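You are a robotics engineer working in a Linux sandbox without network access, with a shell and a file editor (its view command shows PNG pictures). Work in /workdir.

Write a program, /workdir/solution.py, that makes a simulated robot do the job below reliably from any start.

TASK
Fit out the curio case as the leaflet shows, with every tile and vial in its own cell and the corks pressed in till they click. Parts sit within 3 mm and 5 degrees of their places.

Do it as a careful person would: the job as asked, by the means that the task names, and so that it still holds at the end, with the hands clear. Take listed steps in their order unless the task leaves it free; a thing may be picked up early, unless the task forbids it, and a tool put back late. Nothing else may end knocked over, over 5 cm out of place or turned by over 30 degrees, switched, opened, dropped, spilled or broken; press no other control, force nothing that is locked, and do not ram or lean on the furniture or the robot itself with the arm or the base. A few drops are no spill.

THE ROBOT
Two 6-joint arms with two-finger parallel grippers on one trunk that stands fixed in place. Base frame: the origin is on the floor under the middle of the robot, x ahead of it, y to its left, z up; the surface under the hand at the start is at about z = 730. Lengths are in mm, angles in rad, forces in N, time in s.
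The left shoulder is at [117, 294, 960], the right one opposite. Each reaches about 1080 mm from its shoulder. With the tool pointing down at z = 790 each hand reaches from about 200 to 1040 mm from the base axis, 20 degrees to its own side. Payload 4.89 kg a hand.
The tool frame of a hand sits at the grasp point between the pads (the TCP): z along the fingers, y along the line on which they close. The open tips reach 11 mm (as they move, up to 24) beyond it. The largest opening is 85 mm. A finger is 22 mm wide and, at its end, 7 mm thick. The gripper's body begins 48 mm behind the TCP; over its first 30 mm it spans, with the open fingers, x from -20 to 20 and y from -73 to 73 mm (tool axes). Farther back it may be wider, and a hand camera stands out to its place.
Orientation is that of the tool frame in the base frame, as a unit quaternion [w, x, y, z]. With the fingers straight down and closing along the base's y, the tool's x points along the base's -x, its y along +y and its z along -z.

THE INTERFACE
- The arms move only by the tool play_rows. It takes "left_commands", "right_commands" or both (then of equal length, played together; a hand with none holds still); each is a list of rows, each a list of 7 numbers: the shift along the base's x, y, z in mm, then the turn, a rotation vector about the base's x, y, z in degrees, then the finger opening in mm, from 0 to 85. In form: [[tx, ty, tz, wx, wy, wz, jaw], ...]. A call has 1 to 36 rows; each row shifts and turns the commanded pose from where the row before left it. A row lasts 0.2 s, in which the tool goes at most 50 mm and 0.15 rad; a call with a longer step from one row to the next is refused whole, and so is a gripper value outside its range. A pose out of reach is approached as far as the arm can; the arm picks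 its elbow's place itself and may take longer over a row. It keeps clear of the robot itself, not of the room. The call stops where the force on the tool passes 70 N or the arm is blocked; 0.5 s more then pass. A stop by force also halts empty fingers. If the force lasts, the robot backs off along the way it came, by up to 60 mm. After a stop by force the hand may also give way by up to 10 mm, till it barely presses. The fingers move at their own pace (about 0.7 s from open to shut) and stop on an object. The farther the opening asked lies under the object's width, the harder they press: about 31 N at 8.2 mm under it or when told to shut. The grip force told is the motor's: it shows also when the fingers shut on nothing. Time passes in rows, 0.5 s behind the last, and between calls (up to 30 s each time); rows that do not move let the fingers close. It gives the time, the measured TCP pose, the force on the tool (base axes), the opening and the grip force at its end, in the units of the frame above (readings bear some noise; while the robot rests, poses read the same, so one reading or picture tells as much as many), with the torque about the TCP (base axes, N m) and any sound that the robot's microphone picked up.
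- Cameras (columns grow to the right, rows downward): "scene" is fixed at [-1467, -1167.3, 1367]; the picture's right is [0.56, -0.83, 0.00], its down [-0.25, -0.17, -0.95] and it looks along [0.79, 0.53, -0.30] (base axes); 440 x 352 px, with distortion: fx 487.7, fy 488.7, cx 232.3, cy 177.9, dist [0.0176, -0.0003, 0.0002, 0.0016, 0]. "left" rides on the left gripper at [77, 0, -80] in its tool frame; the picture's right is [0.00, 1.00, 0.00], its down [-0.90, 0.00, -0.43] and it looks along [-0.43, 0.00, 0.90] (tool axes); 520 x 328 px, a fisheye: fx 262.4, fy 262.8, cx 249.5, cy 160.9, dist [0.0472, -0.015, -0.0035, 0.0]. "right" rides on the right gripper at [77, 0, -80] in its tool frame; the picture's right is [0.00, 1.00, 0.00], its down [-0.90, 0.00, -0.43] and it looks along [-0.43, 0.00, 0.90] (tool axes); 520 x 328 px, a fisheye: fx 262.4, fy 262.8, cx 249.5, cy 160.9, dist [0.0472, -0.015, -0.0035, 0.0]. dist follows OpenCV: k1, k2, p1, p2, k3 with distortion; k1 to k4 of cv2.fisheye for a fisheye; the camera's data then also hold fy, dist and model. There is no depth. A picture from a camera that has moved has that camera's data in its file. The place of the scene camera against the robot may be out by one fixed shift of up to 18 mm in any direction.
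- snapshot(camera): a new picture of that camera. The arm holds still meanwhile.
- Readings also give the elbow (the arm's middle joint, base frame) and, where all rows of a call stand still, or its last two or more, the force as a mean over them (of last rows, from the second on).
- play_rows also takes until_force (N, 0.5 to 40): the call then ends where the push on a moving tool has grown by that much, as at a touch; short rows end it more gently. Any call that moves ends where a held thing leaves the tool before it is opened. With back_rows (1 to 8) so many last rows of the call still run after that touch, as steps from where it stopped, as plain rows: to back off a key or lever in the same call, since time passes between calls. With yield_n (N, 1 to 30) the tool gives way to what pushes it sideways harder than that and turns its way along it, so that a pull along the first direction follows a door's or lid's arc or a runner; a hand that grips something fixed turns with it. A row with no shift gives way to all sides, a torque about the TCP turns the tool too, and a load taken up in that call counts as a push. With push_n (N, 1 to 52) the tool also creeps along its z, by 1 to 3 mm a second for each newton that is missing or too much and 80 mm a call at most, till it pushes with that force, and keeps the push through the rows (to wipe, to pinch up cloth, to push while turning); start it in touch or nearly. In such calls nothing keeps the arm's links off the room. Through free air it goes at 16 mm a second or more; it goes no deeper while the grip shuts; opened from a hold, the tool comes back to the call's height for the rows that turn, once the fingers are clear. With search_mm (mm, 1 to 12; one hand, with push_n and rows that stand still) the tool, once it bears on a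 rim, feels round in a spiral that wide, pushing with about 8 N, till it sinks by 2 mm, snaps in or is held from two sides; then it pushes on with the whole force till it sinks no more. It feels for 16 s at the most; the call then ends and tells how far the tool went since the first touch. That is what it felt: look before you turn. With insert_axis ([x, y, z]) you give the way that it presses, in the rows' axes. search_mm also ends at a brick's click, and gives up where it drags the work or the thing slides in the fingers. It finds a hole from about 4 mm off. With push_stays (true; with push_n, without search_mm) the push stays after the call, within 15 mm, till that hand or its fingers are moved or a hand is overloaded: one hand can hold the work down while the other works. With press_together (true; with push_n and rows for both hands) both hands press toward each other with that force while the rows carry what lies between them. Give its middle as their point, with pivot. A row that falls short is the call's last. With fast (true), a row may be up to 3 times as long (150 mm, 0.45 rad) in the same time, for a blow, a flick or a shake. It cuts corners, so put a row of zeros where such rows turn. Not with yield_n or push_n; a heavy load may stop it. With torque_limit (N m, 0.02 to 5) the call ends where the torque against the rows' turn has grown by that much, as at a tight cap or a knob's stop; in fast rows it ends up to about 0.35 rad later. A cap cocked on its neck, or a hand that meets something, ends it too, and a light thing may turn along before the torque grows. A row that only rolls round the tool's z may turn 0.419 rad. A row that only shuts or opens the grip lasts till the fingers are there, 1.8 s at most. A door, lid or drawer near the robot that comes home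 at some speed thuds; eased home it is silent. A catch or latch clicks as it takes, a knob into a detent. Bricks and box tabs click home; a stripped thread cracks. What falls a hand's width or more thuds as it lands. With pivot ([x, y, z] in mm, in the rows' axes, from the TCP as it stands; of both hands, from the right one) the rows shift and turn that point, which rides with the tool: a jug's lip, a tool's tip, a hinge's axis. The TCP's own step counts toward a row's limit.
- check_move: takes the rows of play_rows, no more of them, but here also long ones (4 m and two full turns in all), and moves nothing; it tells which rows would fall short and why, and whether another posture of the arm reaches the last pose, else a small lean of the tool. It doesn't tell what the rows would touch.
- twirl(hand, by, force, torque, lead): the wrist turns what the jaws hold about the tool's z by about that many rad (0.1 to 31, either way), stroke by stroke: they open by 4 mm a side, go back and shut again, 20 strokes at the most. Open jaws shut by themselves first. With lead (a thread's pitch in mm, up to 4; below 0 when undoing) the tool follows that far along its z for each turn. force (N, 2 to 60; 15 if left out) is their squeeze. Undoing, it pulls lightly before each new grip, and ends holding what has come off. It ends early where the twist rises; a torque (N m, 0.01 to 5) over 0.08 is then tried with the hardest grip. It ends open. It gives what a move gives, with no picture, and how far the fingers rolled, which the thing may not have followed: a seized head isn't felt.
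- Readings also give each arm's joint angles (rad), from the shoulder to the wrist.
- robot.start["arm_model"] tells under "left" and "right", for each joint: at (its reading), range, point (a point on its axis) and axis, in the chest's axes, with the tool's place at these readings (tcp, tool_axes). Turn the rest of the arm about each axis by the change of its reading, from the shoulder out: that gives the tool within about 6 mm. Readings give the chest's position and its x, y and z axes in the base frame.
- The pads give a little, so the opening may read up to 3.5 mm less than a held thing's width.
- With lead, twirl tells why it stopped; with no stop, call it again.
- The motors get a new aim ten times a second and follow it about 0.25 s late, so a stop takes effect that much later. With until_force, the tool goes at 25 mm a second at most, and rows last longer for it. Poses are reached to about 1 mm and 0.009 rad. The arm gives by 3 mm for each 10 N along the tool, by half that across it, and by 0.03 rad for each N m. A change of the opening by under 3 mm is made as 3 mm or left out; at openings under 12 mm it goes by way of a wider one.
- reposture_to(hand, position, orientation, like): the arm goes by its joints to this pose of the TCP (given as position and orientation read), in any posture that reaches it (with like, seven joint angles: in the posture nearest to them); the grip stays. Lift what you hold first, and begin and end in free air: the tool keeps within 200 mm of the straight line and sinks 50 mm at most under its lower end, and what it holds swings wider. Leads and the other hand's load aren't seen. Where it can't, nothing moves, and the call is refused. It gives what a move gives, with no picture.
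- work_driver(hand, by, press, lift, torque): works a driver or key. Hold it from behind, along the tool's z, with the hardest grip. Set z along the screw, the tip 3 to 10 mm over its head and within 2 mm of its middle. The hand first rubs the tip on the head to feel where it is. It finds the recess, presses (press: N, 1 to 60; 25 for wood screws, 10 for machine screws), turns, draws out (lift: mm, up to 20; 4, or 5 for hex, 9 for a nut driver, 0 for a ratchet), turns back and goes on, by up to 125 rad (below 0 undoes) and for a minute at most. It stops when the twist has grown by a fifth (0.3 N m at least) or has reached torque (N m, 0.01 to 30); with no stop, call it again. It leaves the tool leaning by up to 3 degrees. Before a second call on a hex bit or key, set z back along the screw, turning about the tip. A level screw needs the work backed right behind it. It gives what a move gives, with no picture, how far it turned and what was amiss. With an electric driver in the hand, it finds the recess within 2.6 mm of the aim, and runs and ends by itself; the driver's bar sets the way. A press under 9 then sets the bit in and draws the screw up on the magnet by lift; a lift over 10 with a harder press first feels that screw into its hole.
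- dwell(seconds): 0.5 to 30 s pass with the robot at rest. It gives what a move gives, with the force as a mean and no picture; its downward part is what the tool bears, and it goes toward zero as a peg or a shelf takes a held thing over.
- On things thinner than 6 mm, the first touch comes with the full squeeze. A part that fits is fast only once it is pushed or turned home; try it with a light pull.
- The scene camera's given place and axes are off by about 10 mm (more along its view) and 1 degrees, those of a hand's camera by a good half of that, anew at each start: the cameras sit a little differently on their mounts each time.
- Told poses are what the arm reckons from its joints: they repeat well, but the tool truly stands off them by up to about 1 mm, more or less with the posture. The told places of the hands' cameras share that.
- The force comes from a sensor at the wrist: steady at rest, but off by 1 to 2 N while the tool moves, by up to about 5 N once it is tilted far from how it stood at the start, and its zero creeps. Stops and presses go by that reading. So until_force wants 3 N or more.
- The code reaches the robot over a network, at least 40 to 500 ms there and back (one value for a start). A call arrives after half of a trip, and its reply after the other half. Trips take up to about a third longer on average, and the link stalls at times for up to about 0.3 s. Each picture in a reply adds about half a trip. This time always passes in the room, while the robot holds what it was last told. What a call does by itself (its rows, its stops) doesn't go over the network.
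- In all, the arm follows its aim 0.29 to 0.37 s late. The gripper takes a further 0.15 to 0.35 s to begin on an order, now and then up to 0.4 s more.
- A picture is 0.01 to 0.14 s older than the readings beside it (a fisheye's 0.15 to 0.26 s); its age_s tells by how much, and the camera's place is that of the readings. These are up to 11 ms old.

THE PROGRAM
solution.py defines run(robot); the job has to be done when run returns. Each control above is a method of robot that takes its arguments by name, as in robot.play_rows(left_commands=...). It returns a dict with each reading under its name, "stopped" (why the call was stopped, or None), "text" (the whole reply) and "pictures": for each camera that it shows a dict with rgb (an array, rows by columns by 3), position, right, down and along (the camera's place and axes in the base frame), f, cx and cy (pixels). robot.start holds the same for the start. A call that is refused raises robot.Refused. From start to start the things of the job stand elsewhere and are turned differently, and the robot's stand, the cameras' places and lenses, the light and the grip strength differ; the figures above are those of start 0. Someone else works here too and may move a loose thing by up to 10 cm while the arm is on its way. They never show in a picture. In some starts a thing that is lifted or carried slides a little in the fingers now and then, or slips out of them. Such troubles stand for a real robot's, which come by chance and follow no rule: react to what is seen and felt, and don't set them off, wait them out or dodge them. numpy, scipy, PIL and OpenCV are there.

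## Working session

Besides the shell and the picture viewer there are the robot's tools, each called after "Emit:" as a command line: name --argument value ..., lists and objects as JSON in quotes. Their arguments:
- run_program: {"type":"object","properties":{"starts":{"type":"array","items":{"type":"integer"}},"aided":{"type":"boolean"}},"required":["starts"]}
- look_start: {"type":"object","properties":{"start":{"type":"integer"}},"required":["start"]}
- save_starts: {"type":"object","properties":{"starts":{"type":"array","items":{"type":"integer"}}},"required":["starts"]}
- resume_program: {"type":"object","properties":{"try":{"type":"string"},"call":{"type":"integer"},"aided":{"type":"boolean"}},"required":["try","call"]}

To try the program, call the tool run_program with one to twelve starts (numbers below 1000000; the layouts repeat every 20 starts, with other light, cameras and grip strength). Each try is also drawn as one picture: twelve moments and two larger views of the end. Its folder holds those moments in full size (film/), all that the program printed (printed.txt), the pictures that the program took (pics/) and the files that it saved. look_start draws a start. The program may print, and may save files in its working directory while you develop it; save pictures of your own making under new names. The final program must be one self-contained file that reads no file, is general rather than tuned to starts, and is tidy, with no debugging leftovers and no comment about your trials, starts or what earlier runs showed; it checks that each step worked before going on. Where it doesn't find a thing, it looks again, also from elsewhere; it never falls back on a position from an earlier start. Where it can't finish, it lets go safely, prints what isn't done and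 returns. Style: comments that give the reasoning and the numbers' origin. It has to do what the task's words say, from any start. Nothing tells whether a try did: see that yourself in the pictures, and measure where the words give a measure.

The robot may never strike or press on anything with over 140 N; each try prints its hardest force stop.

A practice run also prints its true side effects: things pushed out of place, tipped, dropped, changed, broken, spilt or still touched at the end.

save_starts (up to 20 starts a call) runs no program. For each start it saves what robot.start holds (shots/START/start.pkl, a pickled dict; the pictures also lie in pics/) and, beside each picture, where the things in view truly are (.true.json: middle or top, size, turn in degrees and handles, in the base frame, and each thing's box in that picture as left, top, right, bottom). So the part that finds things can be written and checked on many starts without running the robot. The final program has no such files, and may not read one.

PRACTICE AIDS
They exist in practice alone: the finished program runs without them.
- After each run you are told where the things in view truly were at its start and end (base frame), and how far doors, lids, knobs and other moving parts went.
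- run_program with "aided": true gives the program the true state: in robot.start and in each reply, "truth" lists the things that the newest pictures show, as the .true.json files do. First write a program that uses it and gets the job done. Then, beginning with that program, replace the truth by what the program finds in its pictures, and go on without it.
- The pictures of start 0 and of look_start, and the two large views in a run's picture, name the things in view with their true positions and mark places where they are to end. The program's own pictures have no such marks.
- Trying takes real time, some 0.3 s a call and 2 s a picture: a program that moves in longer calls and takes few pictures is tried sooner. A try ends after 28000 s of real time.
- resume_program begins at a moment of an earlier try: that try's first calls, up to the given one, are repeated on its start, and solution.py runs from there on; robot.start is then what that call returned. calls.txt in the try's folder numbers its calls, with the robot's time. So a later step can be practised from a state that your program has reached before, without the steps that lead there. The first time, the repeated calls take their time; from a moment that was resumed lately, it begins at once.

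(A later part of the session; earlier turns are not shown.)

```bash
cd /workdir; cat src/f_leaflet.py src/g_bench.py src/h_lost.py src/i_seat.py
```

```text
# ----------------------------------------------------------------------------------------------
# The leaflet, whose picture "from above" tells which tile goes where
# ----------------------------------------------------------------------------------------------
class Plan:
    """A four-cornered picture on the leaflet, read as if it showed the case from above."""

    def __init__(self, view, corners, contour):
        # With the lens's bend taken out the sides are straight; sharp corners are where they meet.
        corners, contour = view.rays(corners), view.rays(contour)
        sides = np.cross(corners, np.roll(corners, -1, 0))
        nearest = np.abs(contour @ (sides / np.linalg.norm(sides, axis=1)[:, None]).T).argmin(1)
        sides = np.array([np.linalg.svd(contour[nearest == i][2:-2], full_matrices=False)[2][-1]
                          for i in range(4)])
        rays = np.cross(np.roll(sides, 1, 0), sides)
        rays /= np.linalg.norm(rays, axis=1, keepdims=True) * np.sign(rays[:, 2:])
        # Turn the list so that it begins with the bottom edge, from left to right.
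        height = rays @ view.camera[2, :3]
        rays = np.roll(rays, -np.argmin(height + np.roll(height, -1)), 0)
        x, y = CASE_OUT
        self.view = view
        self.warp = cv2.getPerspectiveTransform(np.float32([(-x, -y), (x, -y), (x, y), (-x, y)]),
                                                np.float32(rays[:, :2] / rays[:, 2:]))
        # The bottom edge is level and of known length, which fixes its place in the room.
        ends = rays[:2] @ view.camera[:3, :3].T
        ends /= np.abs(ends[:, 2:])
        ends = view.eye + ends * 2 * x * PLAN_SCALE / distance(*ends)
        self.frame = flat_pose(*ends.mean(0), bearing(ends[1] - ends[0]))
        # Seen from straight above, a cell looks the same upside down; seen aslant, it does not.
        grid = box_corners(np.arange(-18, 19, 2), np.arange(-18, 19, 2), (0,))
        cells = np.array([self.colours(cell, grid) for cell in CELLS])
        self.symmetry = 1 - np.abs(cells - cells[:, ::-1]).sum() \
            / np.abs(cells - cells.mean(1, keepdims=True)).sum()

    def colours(self, cell, points):
        rays = np.c_[points[:, :2] + cell, np.ones(len(points))] @ self.warp.T
        return self.view.sample(self.view.project(rays, np.eye(4))[None])[0][0]

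    def looks(self, cell):
        return np.array([np.median(self.colours(cell, points), axis=0) for points in (TILE_FACE, KNOB_FACE)])

    def socket_match(self, cells, colours):
        """From -1 to 1: how well the hues of rings in these cells agree with the sockets'."""
        ring = circle((RING_R + HOLE_R) / 2)[:, 0]
        corners = box_corners((-18, 18), (-18, 18), (0,))
        hues = np.array([tint(self.colours(cell, ring).mean(0)) - tint(self.colours(cell, corners).mean(0))
                         for cell in cells])
        return np.min((hues * colours).sum(1) / np.linalg.norm(colours, axis=1)
                      / np.maximum(np.linalg.norm(hues, axis=1), 0.08))


def spot_plan(view):
    """The picture on white paper that is most like a plan of the case, or None."""
    paper = cv2.morphologyEx(cv2.blur(view.rgb.min(-1), (3, 3)), cv2.MORPH_CLOSE, np.ones((151, 151)))
    plans = []
    for level in (0.55, 0.7):
        ink = cv2.morphologyEx(np.uint8(brightness(view.rgb) < level * paper), cv2.MORPH_CLOSE, np.ones((3, 3)))
        for contour in cv2.findContours(ink, cv2.RETR_LIST, cv2.CHAIN_APPROX_NONE)[0]:
            hull = cv2.convexHull(contour, clockwise=True)
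            corners = cv2.approxPolyDP(hull, 0.04 * cv2.arcLength(hull, True), True)[:, 0]
            if len(corners) == 4 and cv2.contourArea(contour) > max(900, 0.85 * cv2.contourArea(hull)) \
                    and view.clear[contour[:, 0, 1], contour[:, 0, 0]].all():
                plans.append(Plan(view, corners, contour[:, 0]))
    return max((plan for plan in plans if plan.symmetry > 0.15), key=lambda plan: plan.symmetry, default=None)


def traits(looks):
    """Numbers to compare a set of tiles by, from the colours of their faces and knobs. Each tile
    counts only against the rest of its set, since print is paler than paint and lit otherwise."""
    both = shade_free(np.array(looks))
    both = ((both - both.mean(0)) * [[1.0], [0.6]]).reshape(len(looks), -1)
    return both / np.sqrt((both ** 2).sum(1).mean())


# ----------------------------------------------------------------------------------------------
# What stands where. Things count as boxes: the frame of the foot, two half sizes and the height.
# ----------------------------------------------------------------------------------------------
class Bench:
    def __init__(self, case, facing_):
        self.case, self.facing, self.ground = case, facing_, case[2, 3] + MAT_Z
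        self.leaflet, self.parts, self.mat_tint = None, [], None
        (x, y), wall = CASE_OUT, WALL / 2
        self.fixtures = [(case @ pose(MAT_Z * UP), x, y, FLOOR_Z - MAT_Z)]
        for side in (1, -1):
            self.fixtures += [(case @ pose((side * (x - wall), 0, MAT_Z)), wall, y, -MAT_Z),
                              (case @ pose((0, side * (y - wall), MAT_Z)), x, wall, -MAT_Z)]
        length, width, height = CORNERS
        for signs, halves in product(box_corners((1, -1), (1, -1), (1,)), ((length, width), (width, length))):
            middle = np.r_[np.add(CASE_OUT, width) - np.divide(halves, 2), MAT_Z]
            self.fixtures.append((case @ pose(signs * middle), *np.divide(halves, 2), height))

    def others(self, part):
        return [other for other in self.parts if other is not part and other.frame is not None]

    def boxes(self, without):
        return self.fixtures + [(part.frame, *block) for part in self.others(without) for block in part.blocks]

    def before_leaflet(self, points, margin):
        """Which points are clear of the leaflet, an A3 sheet that leans back by 30 degrees and
        has the plan at its lower right."""
        if self.leaflet is None:
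            return np.ones(np.shape(points)[:-1], bool)
        x, y, z = np.moveaxis(local(self.leaflet, points), -1, 0)
        return (y < np.maximum(z, 0) * np.tan(np.radians(30)) - margin) | (np.abs(x + 90) > 220 + margin)

    def room(self, points, without):
        """The least distance from these points to anything, below 0 if one is inside. Fingers may
        graze the mat, since they come down by feel."""
        gaps = [(np.abs(local(frame, points) - height / 2 * UP) - (half_x, half_y, height / 2)).max(1).min()
                for frame, half_x, half_y, height in self.boxes(without)]
        return min(*gaps, points[:, 2].min() - self.ground + 4) if self.before_leaflet(points, 10).all() else -np.inf

    def beside(self, points, boxes):
        """For each box, how far the points lie beside it, seen from above; and the box's top."""
        return (np.array([(np.abs(local(frame, points)[..., :2]) - (half_x, half_y)).max(-1)
                          for frame, half_x, half_y, _ in boxes]),
                np.array([frame[2, 3] + height - self.ground for frame, _, _, height in boxes]))

    def heights(self, points, boxes, reach):
        """How far above the mat the tallest box within reach of each point ends."""
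        gaps, tops = self.beside(points, boxes)
        return ((gaps < reach).T * tops).T.max(0)

    def vacant(self, point, part):
        """Whether a part's middle might be at a point, and not another part that is known."""
        boxes = [(other.frame, *other.blocks[0]) for other in self.others(part)]
        return not boxes or self.beside(point, boxes)[0].min() > 4

    def waiting_near(self, part):
        """The parts that still stand on the mat within the hand's width of one."""
        return [other for other in self.others(part) if not (other.done or other.fallen) and
                self.beside(carry(part.frame, part.corners()), [(other.frame, *other.blocks[0])])[0].min() < 60]

    def span(self):
        """The least and most x and y, in the case's frame, at which parts stood: all on the mat."""
        homes = local(self.case, [part.home[:3, 3] for part in self.parts] + [self.case[:3, 3]])[:, :2]
        return homes.min(0), homes.max(0)

    def on_mat(self, points):
        (low, high), points = self.span(), local(self.case, points)[..., :2]
        return ((points > low - 15) & (points < high + 15)).all(-1)

    def grid(self):
        xs, ys = (np.arange(low, high + 3, 6.0) for low, high in zip(*self.span()))
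        return carry(self.case, box_corners(xs, ys, (MAT_Z,))).reshape(len(xs), len(ys), 3)

    def open_spots(self, part):
        """The eight frames to set a part down in that have most room and are nearest, and what
        each lacks. A divider needs room along its whole length, one way or the other."""
        points = self.grid().reshape(-1, 3)
        yaws = bearing(self.case[:3, 0]) + np.array([0, 90])
        length = np.linspace(-1, 1, 21) * part.half if isinstance(part, Divider) else np.zeros(1)
        along = [points + length[:, None, None] * heading(yaw) for yaw in yaws]
        room = np.array([(self.beside(line_, self.boxes(part))[0].min(0) * self.on_mat(line_)).min(0) for line_ in along])
        lack, spots = 60 - np.minimum(room.max(0), 60) + 0.03 * distance(points, part.frame[:3, 3]), []
        for _ in range(8):
            best = lack.argmin()
            spots.append((flat_pose(*points[best], yaws[room[:, best].argmax()]), lack[best]))
            lack[distance(points, points[best]) < 60] = np.inf
        return spots

    def route(self, part, start, end):
        """A way to carry a part that keeps over the bare mat as far as it can: what slips there
        lands flat, and on nothing else."""
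        grid = self.grid()
        points, index = grid.reshape(-1, 3), np.arange(grid[..., 0].size).reshape(grid.shape[:2])
        cost = 1 + sum((self.heights(points, self.boxes(part), part.blocks[0][0] + margin) / 14) ** 2
                       for margin in (0, 8))
        pairs = np.hstack([[a.ravel(), b.ravel()] for a, b in (
            (index[1:], index[:-1]), (index[:, 1:], index[:, :-1]),
            (index[1:, 1:], index[:-1, :-1]), (index[1:, :-1], index[:-1, 1:]))])
        graph = coo_matrix((distance(*points[pairs]) * cost[pairs].mean(0), pairs), (index.size,) * 2)
        at, goal = (distance(points[:, :2], point[:2]).argmin() for point in (start, end))
        onward, way = dijkstra(graph, directed=False, indices=goal, return_predecessors=True)[1], []
        while at != goal:
            way.append(points[at])
            at = onward[at]
        return way[2::2]


# ----------------------------------------------------------------------------------------------
# A part that has fallen may lie anyhow. Its pose is the one in which its shape best covers its
# colours, and no more than that, in pictures from several sides, while it rests on something.
# ----------------------------------------------------------------------------------------------
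class Shape:
    """Points on a part's surface and just outside it, with their normals and what they should show."""

    def __init__(self, part):
        rows = []

        def add(points, normals, paint, weight):
            rows.append(np.c_[points, normals + 0 * points, np.tile((paint, weight), (len(points), 1))])

        for ring, low, high, paints in part.prisms:
            points, out = ring[:, 0], np.cross(ring[:, 1], UP)
            width = distance(points, np.roll(points, 1, 0)).mean()
            inset = min(3.0, (points * out).sum(1).min())
            for z in low + (high - low) * np.array([0.2, 0.8]):
                add(points + z * UP, out, paints[1], width * (high - low) / 2)
                add(points + z * UP + 1.7 * out, out, OUTSIDE, width)
            for z, up, paint in ((low, -UP, paints[0]), (high, UP, paints[2])):
                if paint is not None:
                    add(points - inset * out + z * UP, up, paint, width * (points * out).sum(1).mean() / 2)
                    for slant in (0.92 * out + 0.38 * up, 0.38 * out + 0.92 * up):
                        add(points + z * UP + 1.7 * slant, slant, OUTSIDE, width)
        for normal in (-UP, UP) if isinstance(part, Tile) else ():
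            add(part.marks, normal, MARK, 1.0)
        for yaw in (0, 90, 180, 270) if isinstance(part, Tile) else (90, 270):
            add(part.marks, heading(yaw), MARK, 1.0)
        rows = np.vstack(rows).astype(np.float32)
        self.paint, self.weight = rows[:, 6].astype(int), rows[:, 7]
        self.groups = np.float32([self.paint < OUTSIDE, self.paint == OUTSIDE, self.paint == MARK]).T
        self.middle = np.float32(part.centre * UP)
        self.points, self.normals = rows[:, :3] - self.middle, rows[:, 3:6]
        self.solid = np.float32(np.vstack([self.points[self.paint < OUTSIDE], part.tips - self.middle]))

    def scores(self, layers, middles, rotations):
        """Up to about 1: how well each pose explains the pictures."""
        points = self.points @ rotations.transpose(0, 2, 1) + middles[:, None]
        total = 0
        for layer in layers:
            toward = layer.eye - middles
            toward = np.einsum("ni,nij->nj", toward / np.linalg.norm(toward, axis=1)[:, None], rotations)
            facing_ = toward @ self.normals.T
            # Surface counts by the area that it shows, the outside only along the silhouette.
            weight = self.weight * np.maximum(np.where(self.paint == OUTSIDE, 1 - np.abs(facing_) / 0.45, facing_), 0)
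            means = (weight * layer.read(points, self.paint)) @ self.groups / (weight @ self.groups + 0.5)
            total = total + means @ (1.0, 0.8, 0.25)
        return total / len(layers)


class Layers:
    """A picture as maps, on the ground's plane, of how well it shows each of a part's paints."""

    def __init__(self, view, spot, half, part, bench):
        top = TopView(view, pose(spot), half, half, 0.7)
        self.eye, self.corner, self.step = np.float32(view.eye), np.float32(top.points[0, 0]), top.step
        # What the part's twins cover tells nothing about it.
        clear = np.uint8(top.clear)
        for twin in bench.others(part):
            if twin.paint is part.paint:
                cv2.fillConvexPoly(clear, cv2.convexHull(self.index(carry(twin.frame, twin.corners()))), 0)
        clear = cv2.erode(clear, np.ones((3, 3)))
        rgb = top.rgb * 100 / mat_level(view, bench.mat_tint)
        tints, level = tint(rgb), brightness(rgb)

        def like(paint, strength=1.0):
            # Faces turned from the light are down to a third as bright as those turned up.
            astray = distance(tints, strength * tint(paint)) / (0.06 + 0.22 * np.linalg.norm(tint(paint)))
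            return np.exp(-astray ** 2.5) * np.interp(level / brightness(paint), (0.15, 0.3, 1.6, 2.2), (0, 1, 1, 0))

        dark = np.interp(level, (60, 80), (1, 0)) * np.interp(distance(tints, DARK_TINT), (0.12, 0.22), (1, 0))
        maps = [like(part.paint), like(part.paint, 0.62), dark]
        marks = 1 - maps[OWN] if part.mark_paint is None else like(part.mark_paint)
        self.any = np.max([maps[paint] for *_, paints in part.prisms for paint in paints if paint is not None], axis=0)
        unseen = np.reshape((0.35, 0.35, 0.35, -0.25, 0.0), (5, 1, 1))
        self.maps = np.float32(np.where(clear, maps + [-self.any, marks - 0.5], unseen))

    def index(self, points):
        sight = points - self.eye
        flat = (self.eye - self.corner)[:2] + sight[..., :2] * ((self.corner[2] - self.eye[2]) / sight[..., 2:])
        return (flat / self.step + 0.5).astype(np.int32)

    def read(self, points, which):
        index = np.clip(self.index(points), 0, self.maps.shape[1] - 1)
        return self.maps[which, index[..., 1], index[..., 0]]


class Relief:
    """The bench round a spot as two height maps: what is surely solid, and what may bear a part."""

    def __init__(self, bench, part, spot, half):
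        ticks = np.arange(-half, half, 1.0)
        points = spot + box_corners(ticks, ticks, (0,))
        # A loose vial or cork may have been knocked aside; but one cork must not pass for another.
        sure = bench.fixtures + [(other.frame, *box) for other in bench.others(part) for box in other.cores
                                 if other.done or other.swing or type(other) is type(part)]
        low = bench.heights(points, sure, -1.0)
        # Beyond the parts' places the mat may have ended.
        low[(low == 0) & ~bench.on_mat(points)] = -MAT_T
        self.maps = np.float32([low, bench.heights(points, bench.boxes(part), 4.0)]).reshape(2, len(ticks), -1)
        self.corner = np.float32(points[0])

    def gaps(self, points):
        points = points - self.corner
        index = np.clip(points[..., :2] + 0.5, 0, self.maps.shape[1] - 1).astype(np.int32)
        return points[..., 2] - self.maps[:, index[..., 0], index[..., 1]]

    def faults(self, middles, arms):
        """In mm: how deep a body sinks into things, and how far it could tip before it is borne."""
        low, high = self.gaps(middles[:, None] + arms)
        ways = np.float32([heading(yaw) for yaw in range(0, 360, 60)])
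        tips = np.where(arms @ ways.T > -2, high[..., None], 99).min(1).max(1)
        return np.maximum(-low.min(1) - 1, 0) + np.clip(tips - 1.5, 0, 8) / 2


def mat_level(view, mat_tint):
    """How bright the mat is in a picture; the exposure changes from one to the next."""
    rgb = view.rgb[::4, ::4][view.clear[::4, ::4] > 0]
    return np.median(brightness(rgb[np.argsort(distance(tint(rgb), mat_tint))[:len(rgb) // 8]]))


def locate(part, views, spot, radius, bench):
    """The best pose for a part within a radius of a spot on the ground, and its score."""
    shape, random, count = Shape(part), np.random.default_rng(len(views)), 20000
    half = radius + part.blocks[0][0]
    layers = [Layers(view, spot, half + 60, part, bench) for view in views]
    relief = Relief(bench, part, spot, half + 20)
    # Seeds are thickest in free space where all pictures show one of the part's colours.
    places = np.float32(spot + random.uniform((-radius, -radius, -MAT_T), (radius, radius, 75), (500000, 3)))
    odds = np.prod([0.03 - layer.read(places, OUTSIDE) for layer in layers], axis=0, dtype=float)
    odds *= relief.gaps(places)[0] > 2
    middles, others = random.choice(places, (2, count), p=odds / odds.sum())
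    # Most things come to rest upright or on their side.
    yaws, spins, tilts = random.uniform(0, 360, (3, count))
    tilts = np.choose(random.integers(0, 3, count), [0, 90, tilts / 2]) + random.normal(0, 5, count)
    if isinstance(part, Divider):
        # So long a thing must be lined up to a degree or two: it is laid through two seeds.
        along = others - middles
        yaws, spins = bearing(along.T), -np.degrees(np.arctan2(along[:, 2], np.hypot(*along.T[:2]) + 30))
        middles = middles + along * random.uniform(0.2, 0.8, (count, 1))
        rotations = Rotation.from_euler("ZYX", np.c_[yaws, spins, tilts], degrees=True).as_matrix()
    else:
        middles = middles + random.normal(0, part.blocks[0][1] / 2, (count, 3))
        rotations = Rotation.from_euler("ZXZ", np.c_[yaws, tilts, spins], degrees=True).as_matrix()

    def rate(middles, rotations):
        middles, rotations = np.float32(middles), np.float32(rotations)
        return shape.scores(layers, middles, rotations) \
            - 0.04 * relief.faults(middles, shape.solid @ rotations.transpose(0, 2, 1))

    def rate_all():
        return np.concatenate([rate(middles[i:i + 400], rotations[i:i + 400]) for i in range(0, len(middles), 400)])

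    # The best seeds each climb by random steps, which shrink as the field is thinned out. Some
    # steps are half turns, which leave the silhouette nearly as it is.
    scores = rate_all()
    sizes = shape.points.std(0)
    arms = np.sqrt((sizes ** 2).sum() - sizes ** 2)
    for step, kept in zip(np.geomspace(5, 0.3, 36), np.geomspace(300, 5, 36).astype(int)):
        best = np.argsort(-scores)[:kept]
        tries = max(10, 1500 // kept)
        steps = random.normal(0, step, (kept, tries, 6)) * (random.random((kept, tries, 6)) < 0.6)
        steps[:, :4] = 0
        steps[:, 1:4, 3:] = np.diag(np.pi * arms)
        steps = steps.reshape(-1, 6)
        middles, rotations = middles[best].repeat(tries, 0), rotations[best].repeat(tries, 0)
        middles = middles + np.einsum("nij,nj->ni", rotations, steps[:, :3] * np.maximum(1, sizes / 12))
        rotations = rotations @ Rotation.from_rotvec(steps[:, 3:] / arms).as_matrix()
        scores = rate_all()
        best = scores.reshape(kept, tries).argmax(1) + np.arange(kept) * tries
        middles, rotations, scores = middles[best], rotations[best], scores[best]
    best = scores.argmax()
    return pose(middles[best], rotations[best]) @ pose(-shape.middle), scores[best]


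# ----------------------------------------------------------------------------------------------
# Getting a held part into its seat. The arm's aim moves in steps of about 1 mm, more than most of
# the fits leave, so the last millimetre is found by touch. A part may have slid down in the
# fingers, so each is first lowered slowly from well above, and no depth is expected exactly.
# ----------------------------------------------------------------------------------------------
class Load:
    """A part in the hand, over its seat."""

    def __init__(self, hand, part, held, seat):
        self.hand, self.part, self.held = hand, part, held
        self.mouth = seat @ pose(part.depth * UP)      # the part's frame as it begins to go in

    def tool_for(self, x=0.0, y=0.0, z=0.0, pitch=0.0, yaw=0.0):
        return self.mouth @ nudge((x, y, z, 0, pitch, yaw)) @ np.linalg.inv(self.held)

    def offset(self, point=(0, 0, 0)):
        """Where the part's foot, or another of its points, now is from the mouth."""
        return local(self.mouth, carry(self.hand.tool @ self.held, point))

    def lower(self, x, y, z, force):
        """Down till it touches; gives the height at which it did."""
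        if not self.hand.touch(self.tool_for(x, y, z), force):
            raise Trouble("it met nothing where it was lowered")
        return self.offset()[2]


def sweep(count, width, phase=0.0):
    """To and fro, eight rows to the round: slow enough for the arm to follow."""
    return width * np.sin(np.arange(1, count + 1) * np.pi / 4 + phase)


def seat_divider(load, case):
    """One end at a time: with both at once, the first to catch would tip the divider in the grip."""
    hand, half = load.hand, load.part.half

    def ends_at(along, front, back, front_aside=0.0, back_aside=0.0):
        return load.tool_for(along, (front_aside + back_aside) / 2, (front + back) / 2,
                             *np.degrees(np.array([back - front, front_aside - back_aside]) / (2 * half)))

    # Pressed on the nearer wall that runs along it, it comes level in the fingers and tells how
    # high it sits in them.
    middle = local(load.mouth, case[:3, 3])[1]
    wall = middle - np.copysign(CASE_OUT[1 if half == LONG_HALF else 0] - WALL / 2, middle)
    hand.go(load.tool_for(0, wall, HOVER), speed=10)
    load.held = load.held @ pose(-load.lower(0, wall, -12, 10) * UP)
    # Its front end against the wall beside the slot tells where it sits lengthwise.
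    hand.go(moved(hand.aim, 10 * UP), ends_at(-13, 8, 24, 9, 9), speed=10)
    if hand.touch(ends_at(-13, -4, 24, 9, 9), 4):
        load.held = load.held @ pose((12, 0, 0))
        raise Trouble("its end came down on the wall")
    if not hand.touch(ends_at(35, -4, 24, 9, 9), 4):
        raise Trouble("its end did not meet the wall")
    load.held = load.held @ pose((half - SLOT_GRIP - load.offset((half, 0, 4))[0], 0, 0))
    # Drawn back by 1 mm, the front end has room both ways in its slot.
    hand.go(ends_at(-6, -4, 24, 9, 9), ends_at(-6, 4, 20, 9, 9), ends_at(-1, 2, 14), speed=5)
    hand.trace([ends_at(-1, z, z + 12, y, y) for y, z in zip(sweep(20, 2.2), np.linspace(0, -4, 20))], until_force=25)
    # With the front end against the back of its slot, the other end is over its own.
    along = load.offset()[0] if hand.touch(ends_at(4, -4, 8), 4) else 0.5
    hand.trace([ends_at(along, -4, z) for z in (5, 2)]
               + [ends_at(along, -4, z, 0, y) for y, z in zip(sweep(24, 3.0), np.linspace(0.5, -4, 24))], until_force=25)
    # Small circles on the way down let the notches of crossing dividers find each other. The
    # fingertips stop 4.5 mm below the rim, short of the sockets.
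    along -= 0.5
    depth = -np.clip(local(load.held, tip_length(hand.gap) * UP)[2] + 4.5, 11, 18)
    circles = zip(sweep(24, 1.0, np.pi / 2), sweep(24, 1.0), np.linspace(-9, depth, 24))
    hand.trace([load.tool_for(along, 0, -8)] + [load.tool_for(along + x, y, z) for x, y, z in circles]
               + [load.tool_for(along, 0, depth)], until_force=25)
    if load.offset()[2] > depth + 2:
        raise Trouble("it did not go into its slots")


def seat_tile(load):
    """A cell leaves 1 mm all round. Where the tile meets a wall's top, lift it and try beside.
    Only the full depth counts: with an edge on a wall, a tile tips in the fingers and gets halfway."""
    above = HOVER
    for x, y in 1.2 * np.array([(0, 0), (1, 1), (-1, -1), (1, -1), (-1, 1), (1.5, 0), (-1.5, 0), (0, 1.5), (0, -1.5)]):
        load.hand.go(load.tool_for(x, y, above))
        height = load.lower(x, y, FLOOR_Z - 6, 4)
        if FLOOR_Z + 1.5 < height < -6:
            height = load.lower(x, y, FLOOR_Z - 6, 8)
        if height < FLOOR_Z + 3.5:
            return
        if height < -8:
            break
        above = max(height, 0) + 4
        load.hand.go(load.tool_for(x, y, above))
    raise Trouble("it did not go into its cell")


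def seat_round(load):
    """A vial or a cork. More than half in, it has found its hole; else the hand feels round."""
    depth = load.part.depth
    load.hand.go(load.tool_for(0, 0, HOVER))
    if load.lower(0, 0, -depth - 6, 4) > -depth / 2:
        load.hand.play([np.zeros(6)] * 3, push_n=10, search_mm=3, insert_axis=[0, 0, -1])
        if load.offset()[2] > -depth / 2:
            raise Trouble("it did not go into its hole")
```

```bash
cd /workdir; sed -n 1,300p src/j_job.py
```

```text
# ----------------------------------------------------------------------------------------------
# The job
# ----------------------------------------------------------------------------------------------
# To take a part with a grip, and then call finish(part, goal), where the goal is a frame for it.
Move = namedtuple("Move", "grip goal finish cost")


class Job:
    def __init__(self, robot):
        self.hands = [Hand(robot, side) for side in ("left", "right")]
        self.hand = self.helper = self.bench = None
        self.grip = self.held = None          # how the part is held, and its frame in the tool's

    # -- getting to know the bench ---------------------------------------------------------------
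    def prepare(self):
        """Find the case, read the leaflet, and list the parts in the order of its steps."""
        self.hand, case, sockets = find_case(self.hands)
        self.helper = next(hand for hand in self.hands if hand is not self.hand)
        case, views = measure_case(self.hand, case, sockets)
        bench = self.bench = Bench(case, facing(self.hand, case))
        # With the TCP this high, the fingertips are 40 mm above the tallest thing, a corked vial.
        self.clear_z = case[2, 3] + 105

        def tint_along(outline):
            return tint(np.median(np.vstack([view.colours(carry(case, outline[:, 0])) for view in views]), axis=0))

        bench.mat_tint = tint_along(rectangle(CASE_OUT[0] + 20, CASE_OUT[1] + 20, MAT_Z * UP))
        colours = np.array([tint_along(circle((RING_R + HOLE_R) / 2, (*cell, SOCKET_Z))) for cell in sockets])
        self.read_leaflet(sockets, colours)
        bench.fixtures += [(bench.case @ pose((*cell, FLOOR_Z)), SOCKET_HALF, SOCKET_HALF, SOCKET_Z - FLOOR_Z)
                           for cell in self.sockets]
        vials = sorted(zip(self.sockets, colours), key=lambda vial: -vial[0][0])
        bench.parts = (
            [Divider("a long divider", flat_pose(0, y, FLOOR_Z, 0), LONG_HALF) for y in (PITCH / 2, -PITCH / 2)]
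            + [Divider("a short divider", flat_pose(x, 0, FLOOR_Z, 90), SHORT_HALF) for x in (PITCH, 0, -PITCH)]
            + [Tile(f"the tile for {cell_name(cell)}", pose((*cell, FLOOR_Z))) for cell in CELLS if cell not in self.sockets]
            + [Vial(f"the vial for {cell_name(cell)}", pose((*cell, FLOOR_Z)), colour) for cell, colour in vials]
            + [Cork(f"the cork for {cell_name(cell)}", pose((*cell, FLOOR_Z + VIAL_H - Cork.depth))) for cell, _ in vials])
        self.tiles = [part for part in bench.parts if isinstance(part, Tile)]
        self.take_stock()

    def look_at(self, point, range_, yaw, leans):
        """A picture with the fingers wide open, from the first lean that is in reach; or None."""
        hand = self.hand
        for lean in leans:
            target = hand.looking_at(point, range_, yaw, lean)
            if self.bench.room(carry(target, hand.hull(85)), None) > 20 and hand.reaches(target):
                hand.jaw = 85.0
                hand.travel(target, self.clear_z)
                return hand.look()
        return None

    def read_leaflet(self, sockets, colours):
        """Find the plan, and turn the case's frame so that its sockets lie as the plan has them."""
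        bench = self.bench
        for swing in (0, 35, -35, 70, -70, 105, -105):
            yaw = bench.facing + swing
            view = self.look_at(bench.case[:3, 3] + 250 * heading(yaw), 380, yaw, (20, 30))
            plan = view and spot_plan(view)
            if not plan:
                continue
            view = self.look_at(plan.frame[:3, 3] + 50 * UP, 250, bearing(plan.frame[:3, 1]), (25, 35))
            self.plan = (view and spot_plan(view)) or plan
            for sign in (1, -1):
                self.sockets = [(sign * x, sign * y) for x, y in sockets]
                if self.plan.socket_match(self.sockets, colours) > 0.5:
                    bench.case, bench.leaflet = bench.case @ flat_pose(0, 0, 0, 90 - 90 * sign), self.plan.frame
                    return
        raise Trouble("the leaflet was not found")

    def lookouts(self, near=None):
        """Points all round the case that cover the bench, beginning with one that is given."""
        bench = self.bench
        points = list(carry(flat_pose(*bench.case[:2, 3], bench.ground, bench.facing), [(x, y, 0) for x, y in (
            (50, -260), (-70, -260), (-90, 0), (-70, 260), (50, 260), (0, 400), (130, 0), (0, -400), (-240, 0),
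            (-10, 200), (-10, -200), (-160, 130), (-160, -130), (150, 150), (150, -150), (0, 0))]))
        return points if near is None else \
            [np.r_[near[:2], bench.ground]] + sorted(points, key=lambda point: distance(point, near))

    def survey(self, near=None):
        for point in self.lookouts(near):
            view = self.look_at(point, 320, self.bench.facing, (-15, 0, 15, 30))
            if view:
                yield view

    def take_stock(self):
        """Find every part; the tiles first, whose knobs might else pass for other things."""
        bench, views, tiles = self.bench, [], []
        for view in self.survey():
            views.append(view)
            if self.tiles[0].frame is None and not self.sort_tiles(view, tiles):
                continue
            for view, part in product(views, bench.parts):
                if part.frame is None:
                    part.frame = self.spot(part, view)
            views.clear()
            if all(part.frame is not None for part in bench.parts):
                break
        else:
            raise Trouble(f"{next(p for p in self.tiles + bench.parts if p.frame is None).name} was not found")
        for part in bench.parts:
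            part.home = part.frame
            if isinstance(part, Divider):
                middles = box_corners((1, -1), (1, -1), (0,)) * (part.half - 13, DIVIDER_T / 2 + 0.5 + CHOCK[1], 0)
                bench.fixtures += [(part.home @ pose(middle), *CHOCK) for middle in middles]

    def sort_tiles(self, view, found):
        """Add a picture's tiles to those found. Once they match the plan's, give each its cell."""
        tile = self.tiles[0]
        for frame in tile.sightings(view, self.bench):
            looks = tile.looks_in(view, frame)
            if looks is not None and all(distance(frame[:3, 3], other[:3, 3]) > 30 for other, _ in found):
                found.append((frame, looks))
        if len(found) < len(self.tiles):
            return False
        printed = traits([self.plan.looks(tile.seat[:2, 3]) for tile in self.tiles])
        unlike = distance(printed[:, None], traits([looks for _, looks in found]))
        rows, columns = linear_sum_assignment(unlike)
        if unlike[rows, columns].max() > 0.55:
            return False
        for tile, column in zip(self.tiles, columns):
            tile.frame, tile.looks = found[column]
            tile.paint, tile.mark_paint = tile.looks
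        return True

    def spot(self, part, view):
        """The frame of a part that stands on the mat in this picture, or None."""
        return next((frame for frame in part.sightings(view, self.bench) if self.is_it(part, view, frame)), None)

    def is_it(self, part, view, frame):
        """Tiles share their shape: one is known by being more like itself than like the others."""
        if not isinstance(part, Tile):
            return True
        looks = part.looks_in(view, frame)
        if looks is None:
            return False
        both = traits([looks] + [tile.looks for tile in self.tiles])
        unlike = distance(both[1:], both[0])
        return self.tiles[unlike.argmin()] is part and unlike.min() < 0.6

    def find_moved(self, part):
        for view in self.survey(part.frame[:3, 3] + 40 * heading(self.bench.facing)):
            frame = self.spot(part, view)
            if frame is not None:
                return part.seen_at(frame)
        part.fallen = True
        raise Trouble("it stands nowhere on the mat")

    def look_round(self, part, spot, radius):
        """The likeliest pose of a fallen part near a spot, and its score, from five sides."""
        spot, views = np.r_[spot[:2], self.bench.ground], []
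        for yaw, leans in ((0, (-25, -10, 5)), (0, (15, 25)), (90, (10, -5)), (180, (10, -5)), (-90, (10, -5))):
            for yaw in self.bench.facing + yaw + np.array([0, -35, 35]):
                view = self.look_at(spot + 10 * UP + 15 * heading(yaw), 210, yaw, leans)
                if view:
                    views.append(view)
                    break
        return locate(part, views, spot, radius, self.bench) if len(views) > 1 else (part.frame, 0.0)

    def find_fallen(self, part):
        """Search outward from where a part was last known to be; round things may roll far."""
        bench, best = self.bench, (None, part.sure_score - 0.08)
        for spot in self.lookouts(part.middle_point()):
            frame, score = self.look_round(part, spot, 110)
            middle = carry(frame, part.centre * UP)
            best = max(best, (frame, score), key=lambda found: found[1])
            # What is doubtful, or lies off the pictures' middle, gets a closer look.
            doubt = score - part.sure_score
            if doubt > -0.1 and (doubt < 0.1 or distance(middle[:2], spot[:2]) > 40):
                best = max(best, self.look_round(part, middle, max(30, part.blocks[0][0])), key=lambda found: found[1])
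            if best[1] > part.sure_score:
                break
        if best[0] is None:
            raise Lost(f"{part.name} has fallen and is nowhere to be seen")
        part.seen_at(best[0])
        # If it stands upright on the mat, it can be taken like any other.
        if tilt_of(part.frame[:3, 2]) < (4 if isinstance(part, Divider) else 13) and abs(part.frame[2, 3] - bench.ground) < 4:
            upright = flat_pose(*part.middle_point()[:2], bench.ground, bearing(part.frame[:3, 0]))
            view = self.look_at(upright[:3, 3], 220, bench.facing, (0, 10, 25))
            frame, share = part.fit(view, upright) if view else (None, 0)
            if share > part.least_share and distance(frame[:3, 3], upright[:3, 3]) < 4:
                part.frame, part.fallen = frame, False

    # -- handling --------------------------------------------------------------------------------
    def strain(self, tool):
        """What speaks against a pose of the tool: its lean, and fingers that point toward the arm's
        foot or, if they point down, a camera that looks that way."""
        lean = tilt_of(-tool[:3, 2])
        askew = abs(wrap(bearing(tool[:3, 2] - 0.1 * tool[:3, 0]) - outward(self.hand, tool[:3, 3])))
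        return 10 * lean + askew if lean < 63 else np.inf

    def can_work(self, tool, gap, part, margin):
        """Whether the hand can come to a pose along its fingers, and leave it straight up."""
        way, hull = [tool @ pose(-back * UP) for back in (0, 25, 50, 75)], self.hand.hull(gap)
        return (all(self.bench.room(carry(step, hull), part) > margin for step in way)
                and self.hand.reaches(tool, way[-1], moved(tool, 75 * UP)))

    def open_spots(self, part):
        """Those from which the hand could take a part again from straight above."""
        return [(spot, lack) for spot, lack in self.bench.open_spots(part)
                if self.hand.reaches(pose(spot[:3, 3] + 130 * UP, tool_axes(self.bench.facing)))]

    def seat_moves(self, part, grip, spots):
        """Into the seat, which takes the best grip on a standing part. A tile keeps its turn."""
        if isinstance(part, Divider):
            if grip.tool[2, 2] > -0.9:
                return self.turning_moves(part, grip, spots)
        elif part.fallen or grip.cost:
            return []
        first, weight = (part.home, 6) if isinstance(part, Tile) else (part.frame, 3)
        return [Move(grip, moved(seat, part.short_by * UP), self.put_in,
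                     weight * abs(wrap(bearing(seat[:3, 0]) - bearing(first[:3, 0]))))
                for seat in part.seats(self.bench.case)]

    def turning_moves(self, part, grip, spots):
        """A divider that cannot be held upright goes to where the other hand can reach its end:
        so high that the level wrist clears the table."""
        moves = []
        for spot, lack in spots:
            # This hand's camera is on the far side. Its sideways lean saves the other a full half turn.
            spot, yaw = spot[:3, 3], outward(self.helper, spot[:3, 3])
            goal = pose(spot + 195 * UP, tool_axes(yaw + 180) @ turn(25, 0, 0)) @ np.linalg.inv(grip.tool)
            if (carry(goal, part.centre * UP) - spot) @ heading(yaw) < 1 \
                    and self.helper.reaches(self.end_grips(part, goal)[1]):
                moves.append(Move(grip, goal, self.turn_up, 3000 + 10 * lack))
        return moves

    def rest_moves(self, part, grip, spots):
        """Upright onto the open mat; failing that, on its side there with its top toward the arm,
        from where another grip can stand it up."""
        if isinstance(part, Divider):
            return [Move(grip, spot @ flat_pose(0, 0, 0, spin), self.set_down, 10000 + 15 * lack)
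                    for spot, lack in spots for spin in (0, 180) if not part.fallen]
        moves, facing_ = [], self.bench.facing
        for lean in (0, 20, 30, 45, 60, -20, -45):
            frame = pose((0, 0, 0), tool_axes(0, lean) @ grip.tool[:3, :3].T)
            tilt = tilt_of(frame[:3, 2])
            if tilt > part.steady and (abs(tilt - 90) > 16 or not part.fallen):
                continue
            # The fingers may reach lower than the part, which then drops the rest of the way.
            low = carry(frame, part.corners())[:, 2].min()
            drop = max(0.0, low - carry(frame @ grip.tool, self.hand.hull(grip.widths[1] + 4))[:, 2].min())
            frame[:3, 3] = (drop - low) * UP - frame[:3, 2] * (part.centre, part.centre, 0)
            for yaw in facing_ + np.arange(-90, 91, 30) if drop < 12 else ():
                turned = flat_pose(0, 0, 0, yaw) @ frame
                cost = 20 * tilt if tilt <= part.steady else 6000 + 1000 * turned[:3, 2] @ heading(facing_)
                # Unless it is stood up, it would be no better off where it is already.
                moves += [Move(grip, moved(turned, spot[:3, 3]), self.set_down, 10000 + cost + 60 * drop + 15 * lack)
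                          for spot, lack in spots
                          if part.fallen and tilt <= part.steady or distance(spot[:3, 3], part.middle_point()) > 40]
        return moves

    def list_moves(self, part, kinds):
        """All moves of these kinds, the easiest first, but for grips that have failed."""
        moves, spots = [], self.open_spots(part)
        for grip in part.grips():
            tool = part.frame @ grip.tool
            cost = self.strain(tool) + 20 * grip.cost
            if np.isfinite(cost) and all(distance(tool[:3, 3], failed[:3, 3]) > 8 or angle_between(tool, failed) > 20
                                         for failed in part.failed):
                moves += [move._replace(cost=move.cost + cost + self.strain(move.goal @ grip.tool))
                          for kind in kinds for move in kind(part, grip, spots)]
        return sorted((move for move in moves if np.isfinite(move.cost)), key=lambda move: move.cost)

    def first_workable(self, part, moves, play, margin):
        """The first move that keeps a margin from all else, with so much play between the jaws."""
        can_take = {}
        for move in moves:
            grip = move.grip
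            if grip not in can_take:
                grip.opening = grip.widths[1] + play
                can_take[grip] = self.can_work(part.frame @ grip.tool, grip.opening, part, margin)
            if can_take[grip] and self.can_work(move.goal @ grip.tool, grip.widths[1] + 4, part, -0.5):
                return move
        return None

    def choose_move(self, part, aside=False):
        """How to take a part and where to bring it; if it is to go aside, onto the open mat."""
        moves = self.list_moves(part, [self.rest_moves] if aside else [self.seat_moves, self.rest_moves])
        # The margin of 2 mm is what the camera and the arm may be out together.
        move = self.first_workable(part, moves, 12, 2) or self.first_workable(part, moves, 4, 2)
        for other in [] if move or aside else self.bench.waiting_near(part):
            frame, other.frame = other.frame, None
            in_the_way = self.first_workable(part, moves, 4, 2)
            other.frame = frame
            if in_the_way and self.attempt(self.set_aside, other):
                raise Trouble("a part that was in the way has been set aside")
        # Boxes are larger than the things in them. So if no way is clear, a tight one is tried by feel.
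        for margin in (-0.5, -4, -8, -14):
            move = move or self.first_workable(part, moves, 4, margin)
        if move is None:
            part.failed.clear()
            raise Trouble("there is no way to get at it")
        return move

    def sight(self, part, close):
        """From where the hand is, make sure of a standing part and its place, or find it anew."""
        view, was = self.hand.look(), part.frame
        frame, share = part.fit(view, was)
        if share > part.doubt * part.least_share and self.is_it(part, view, frame):
```

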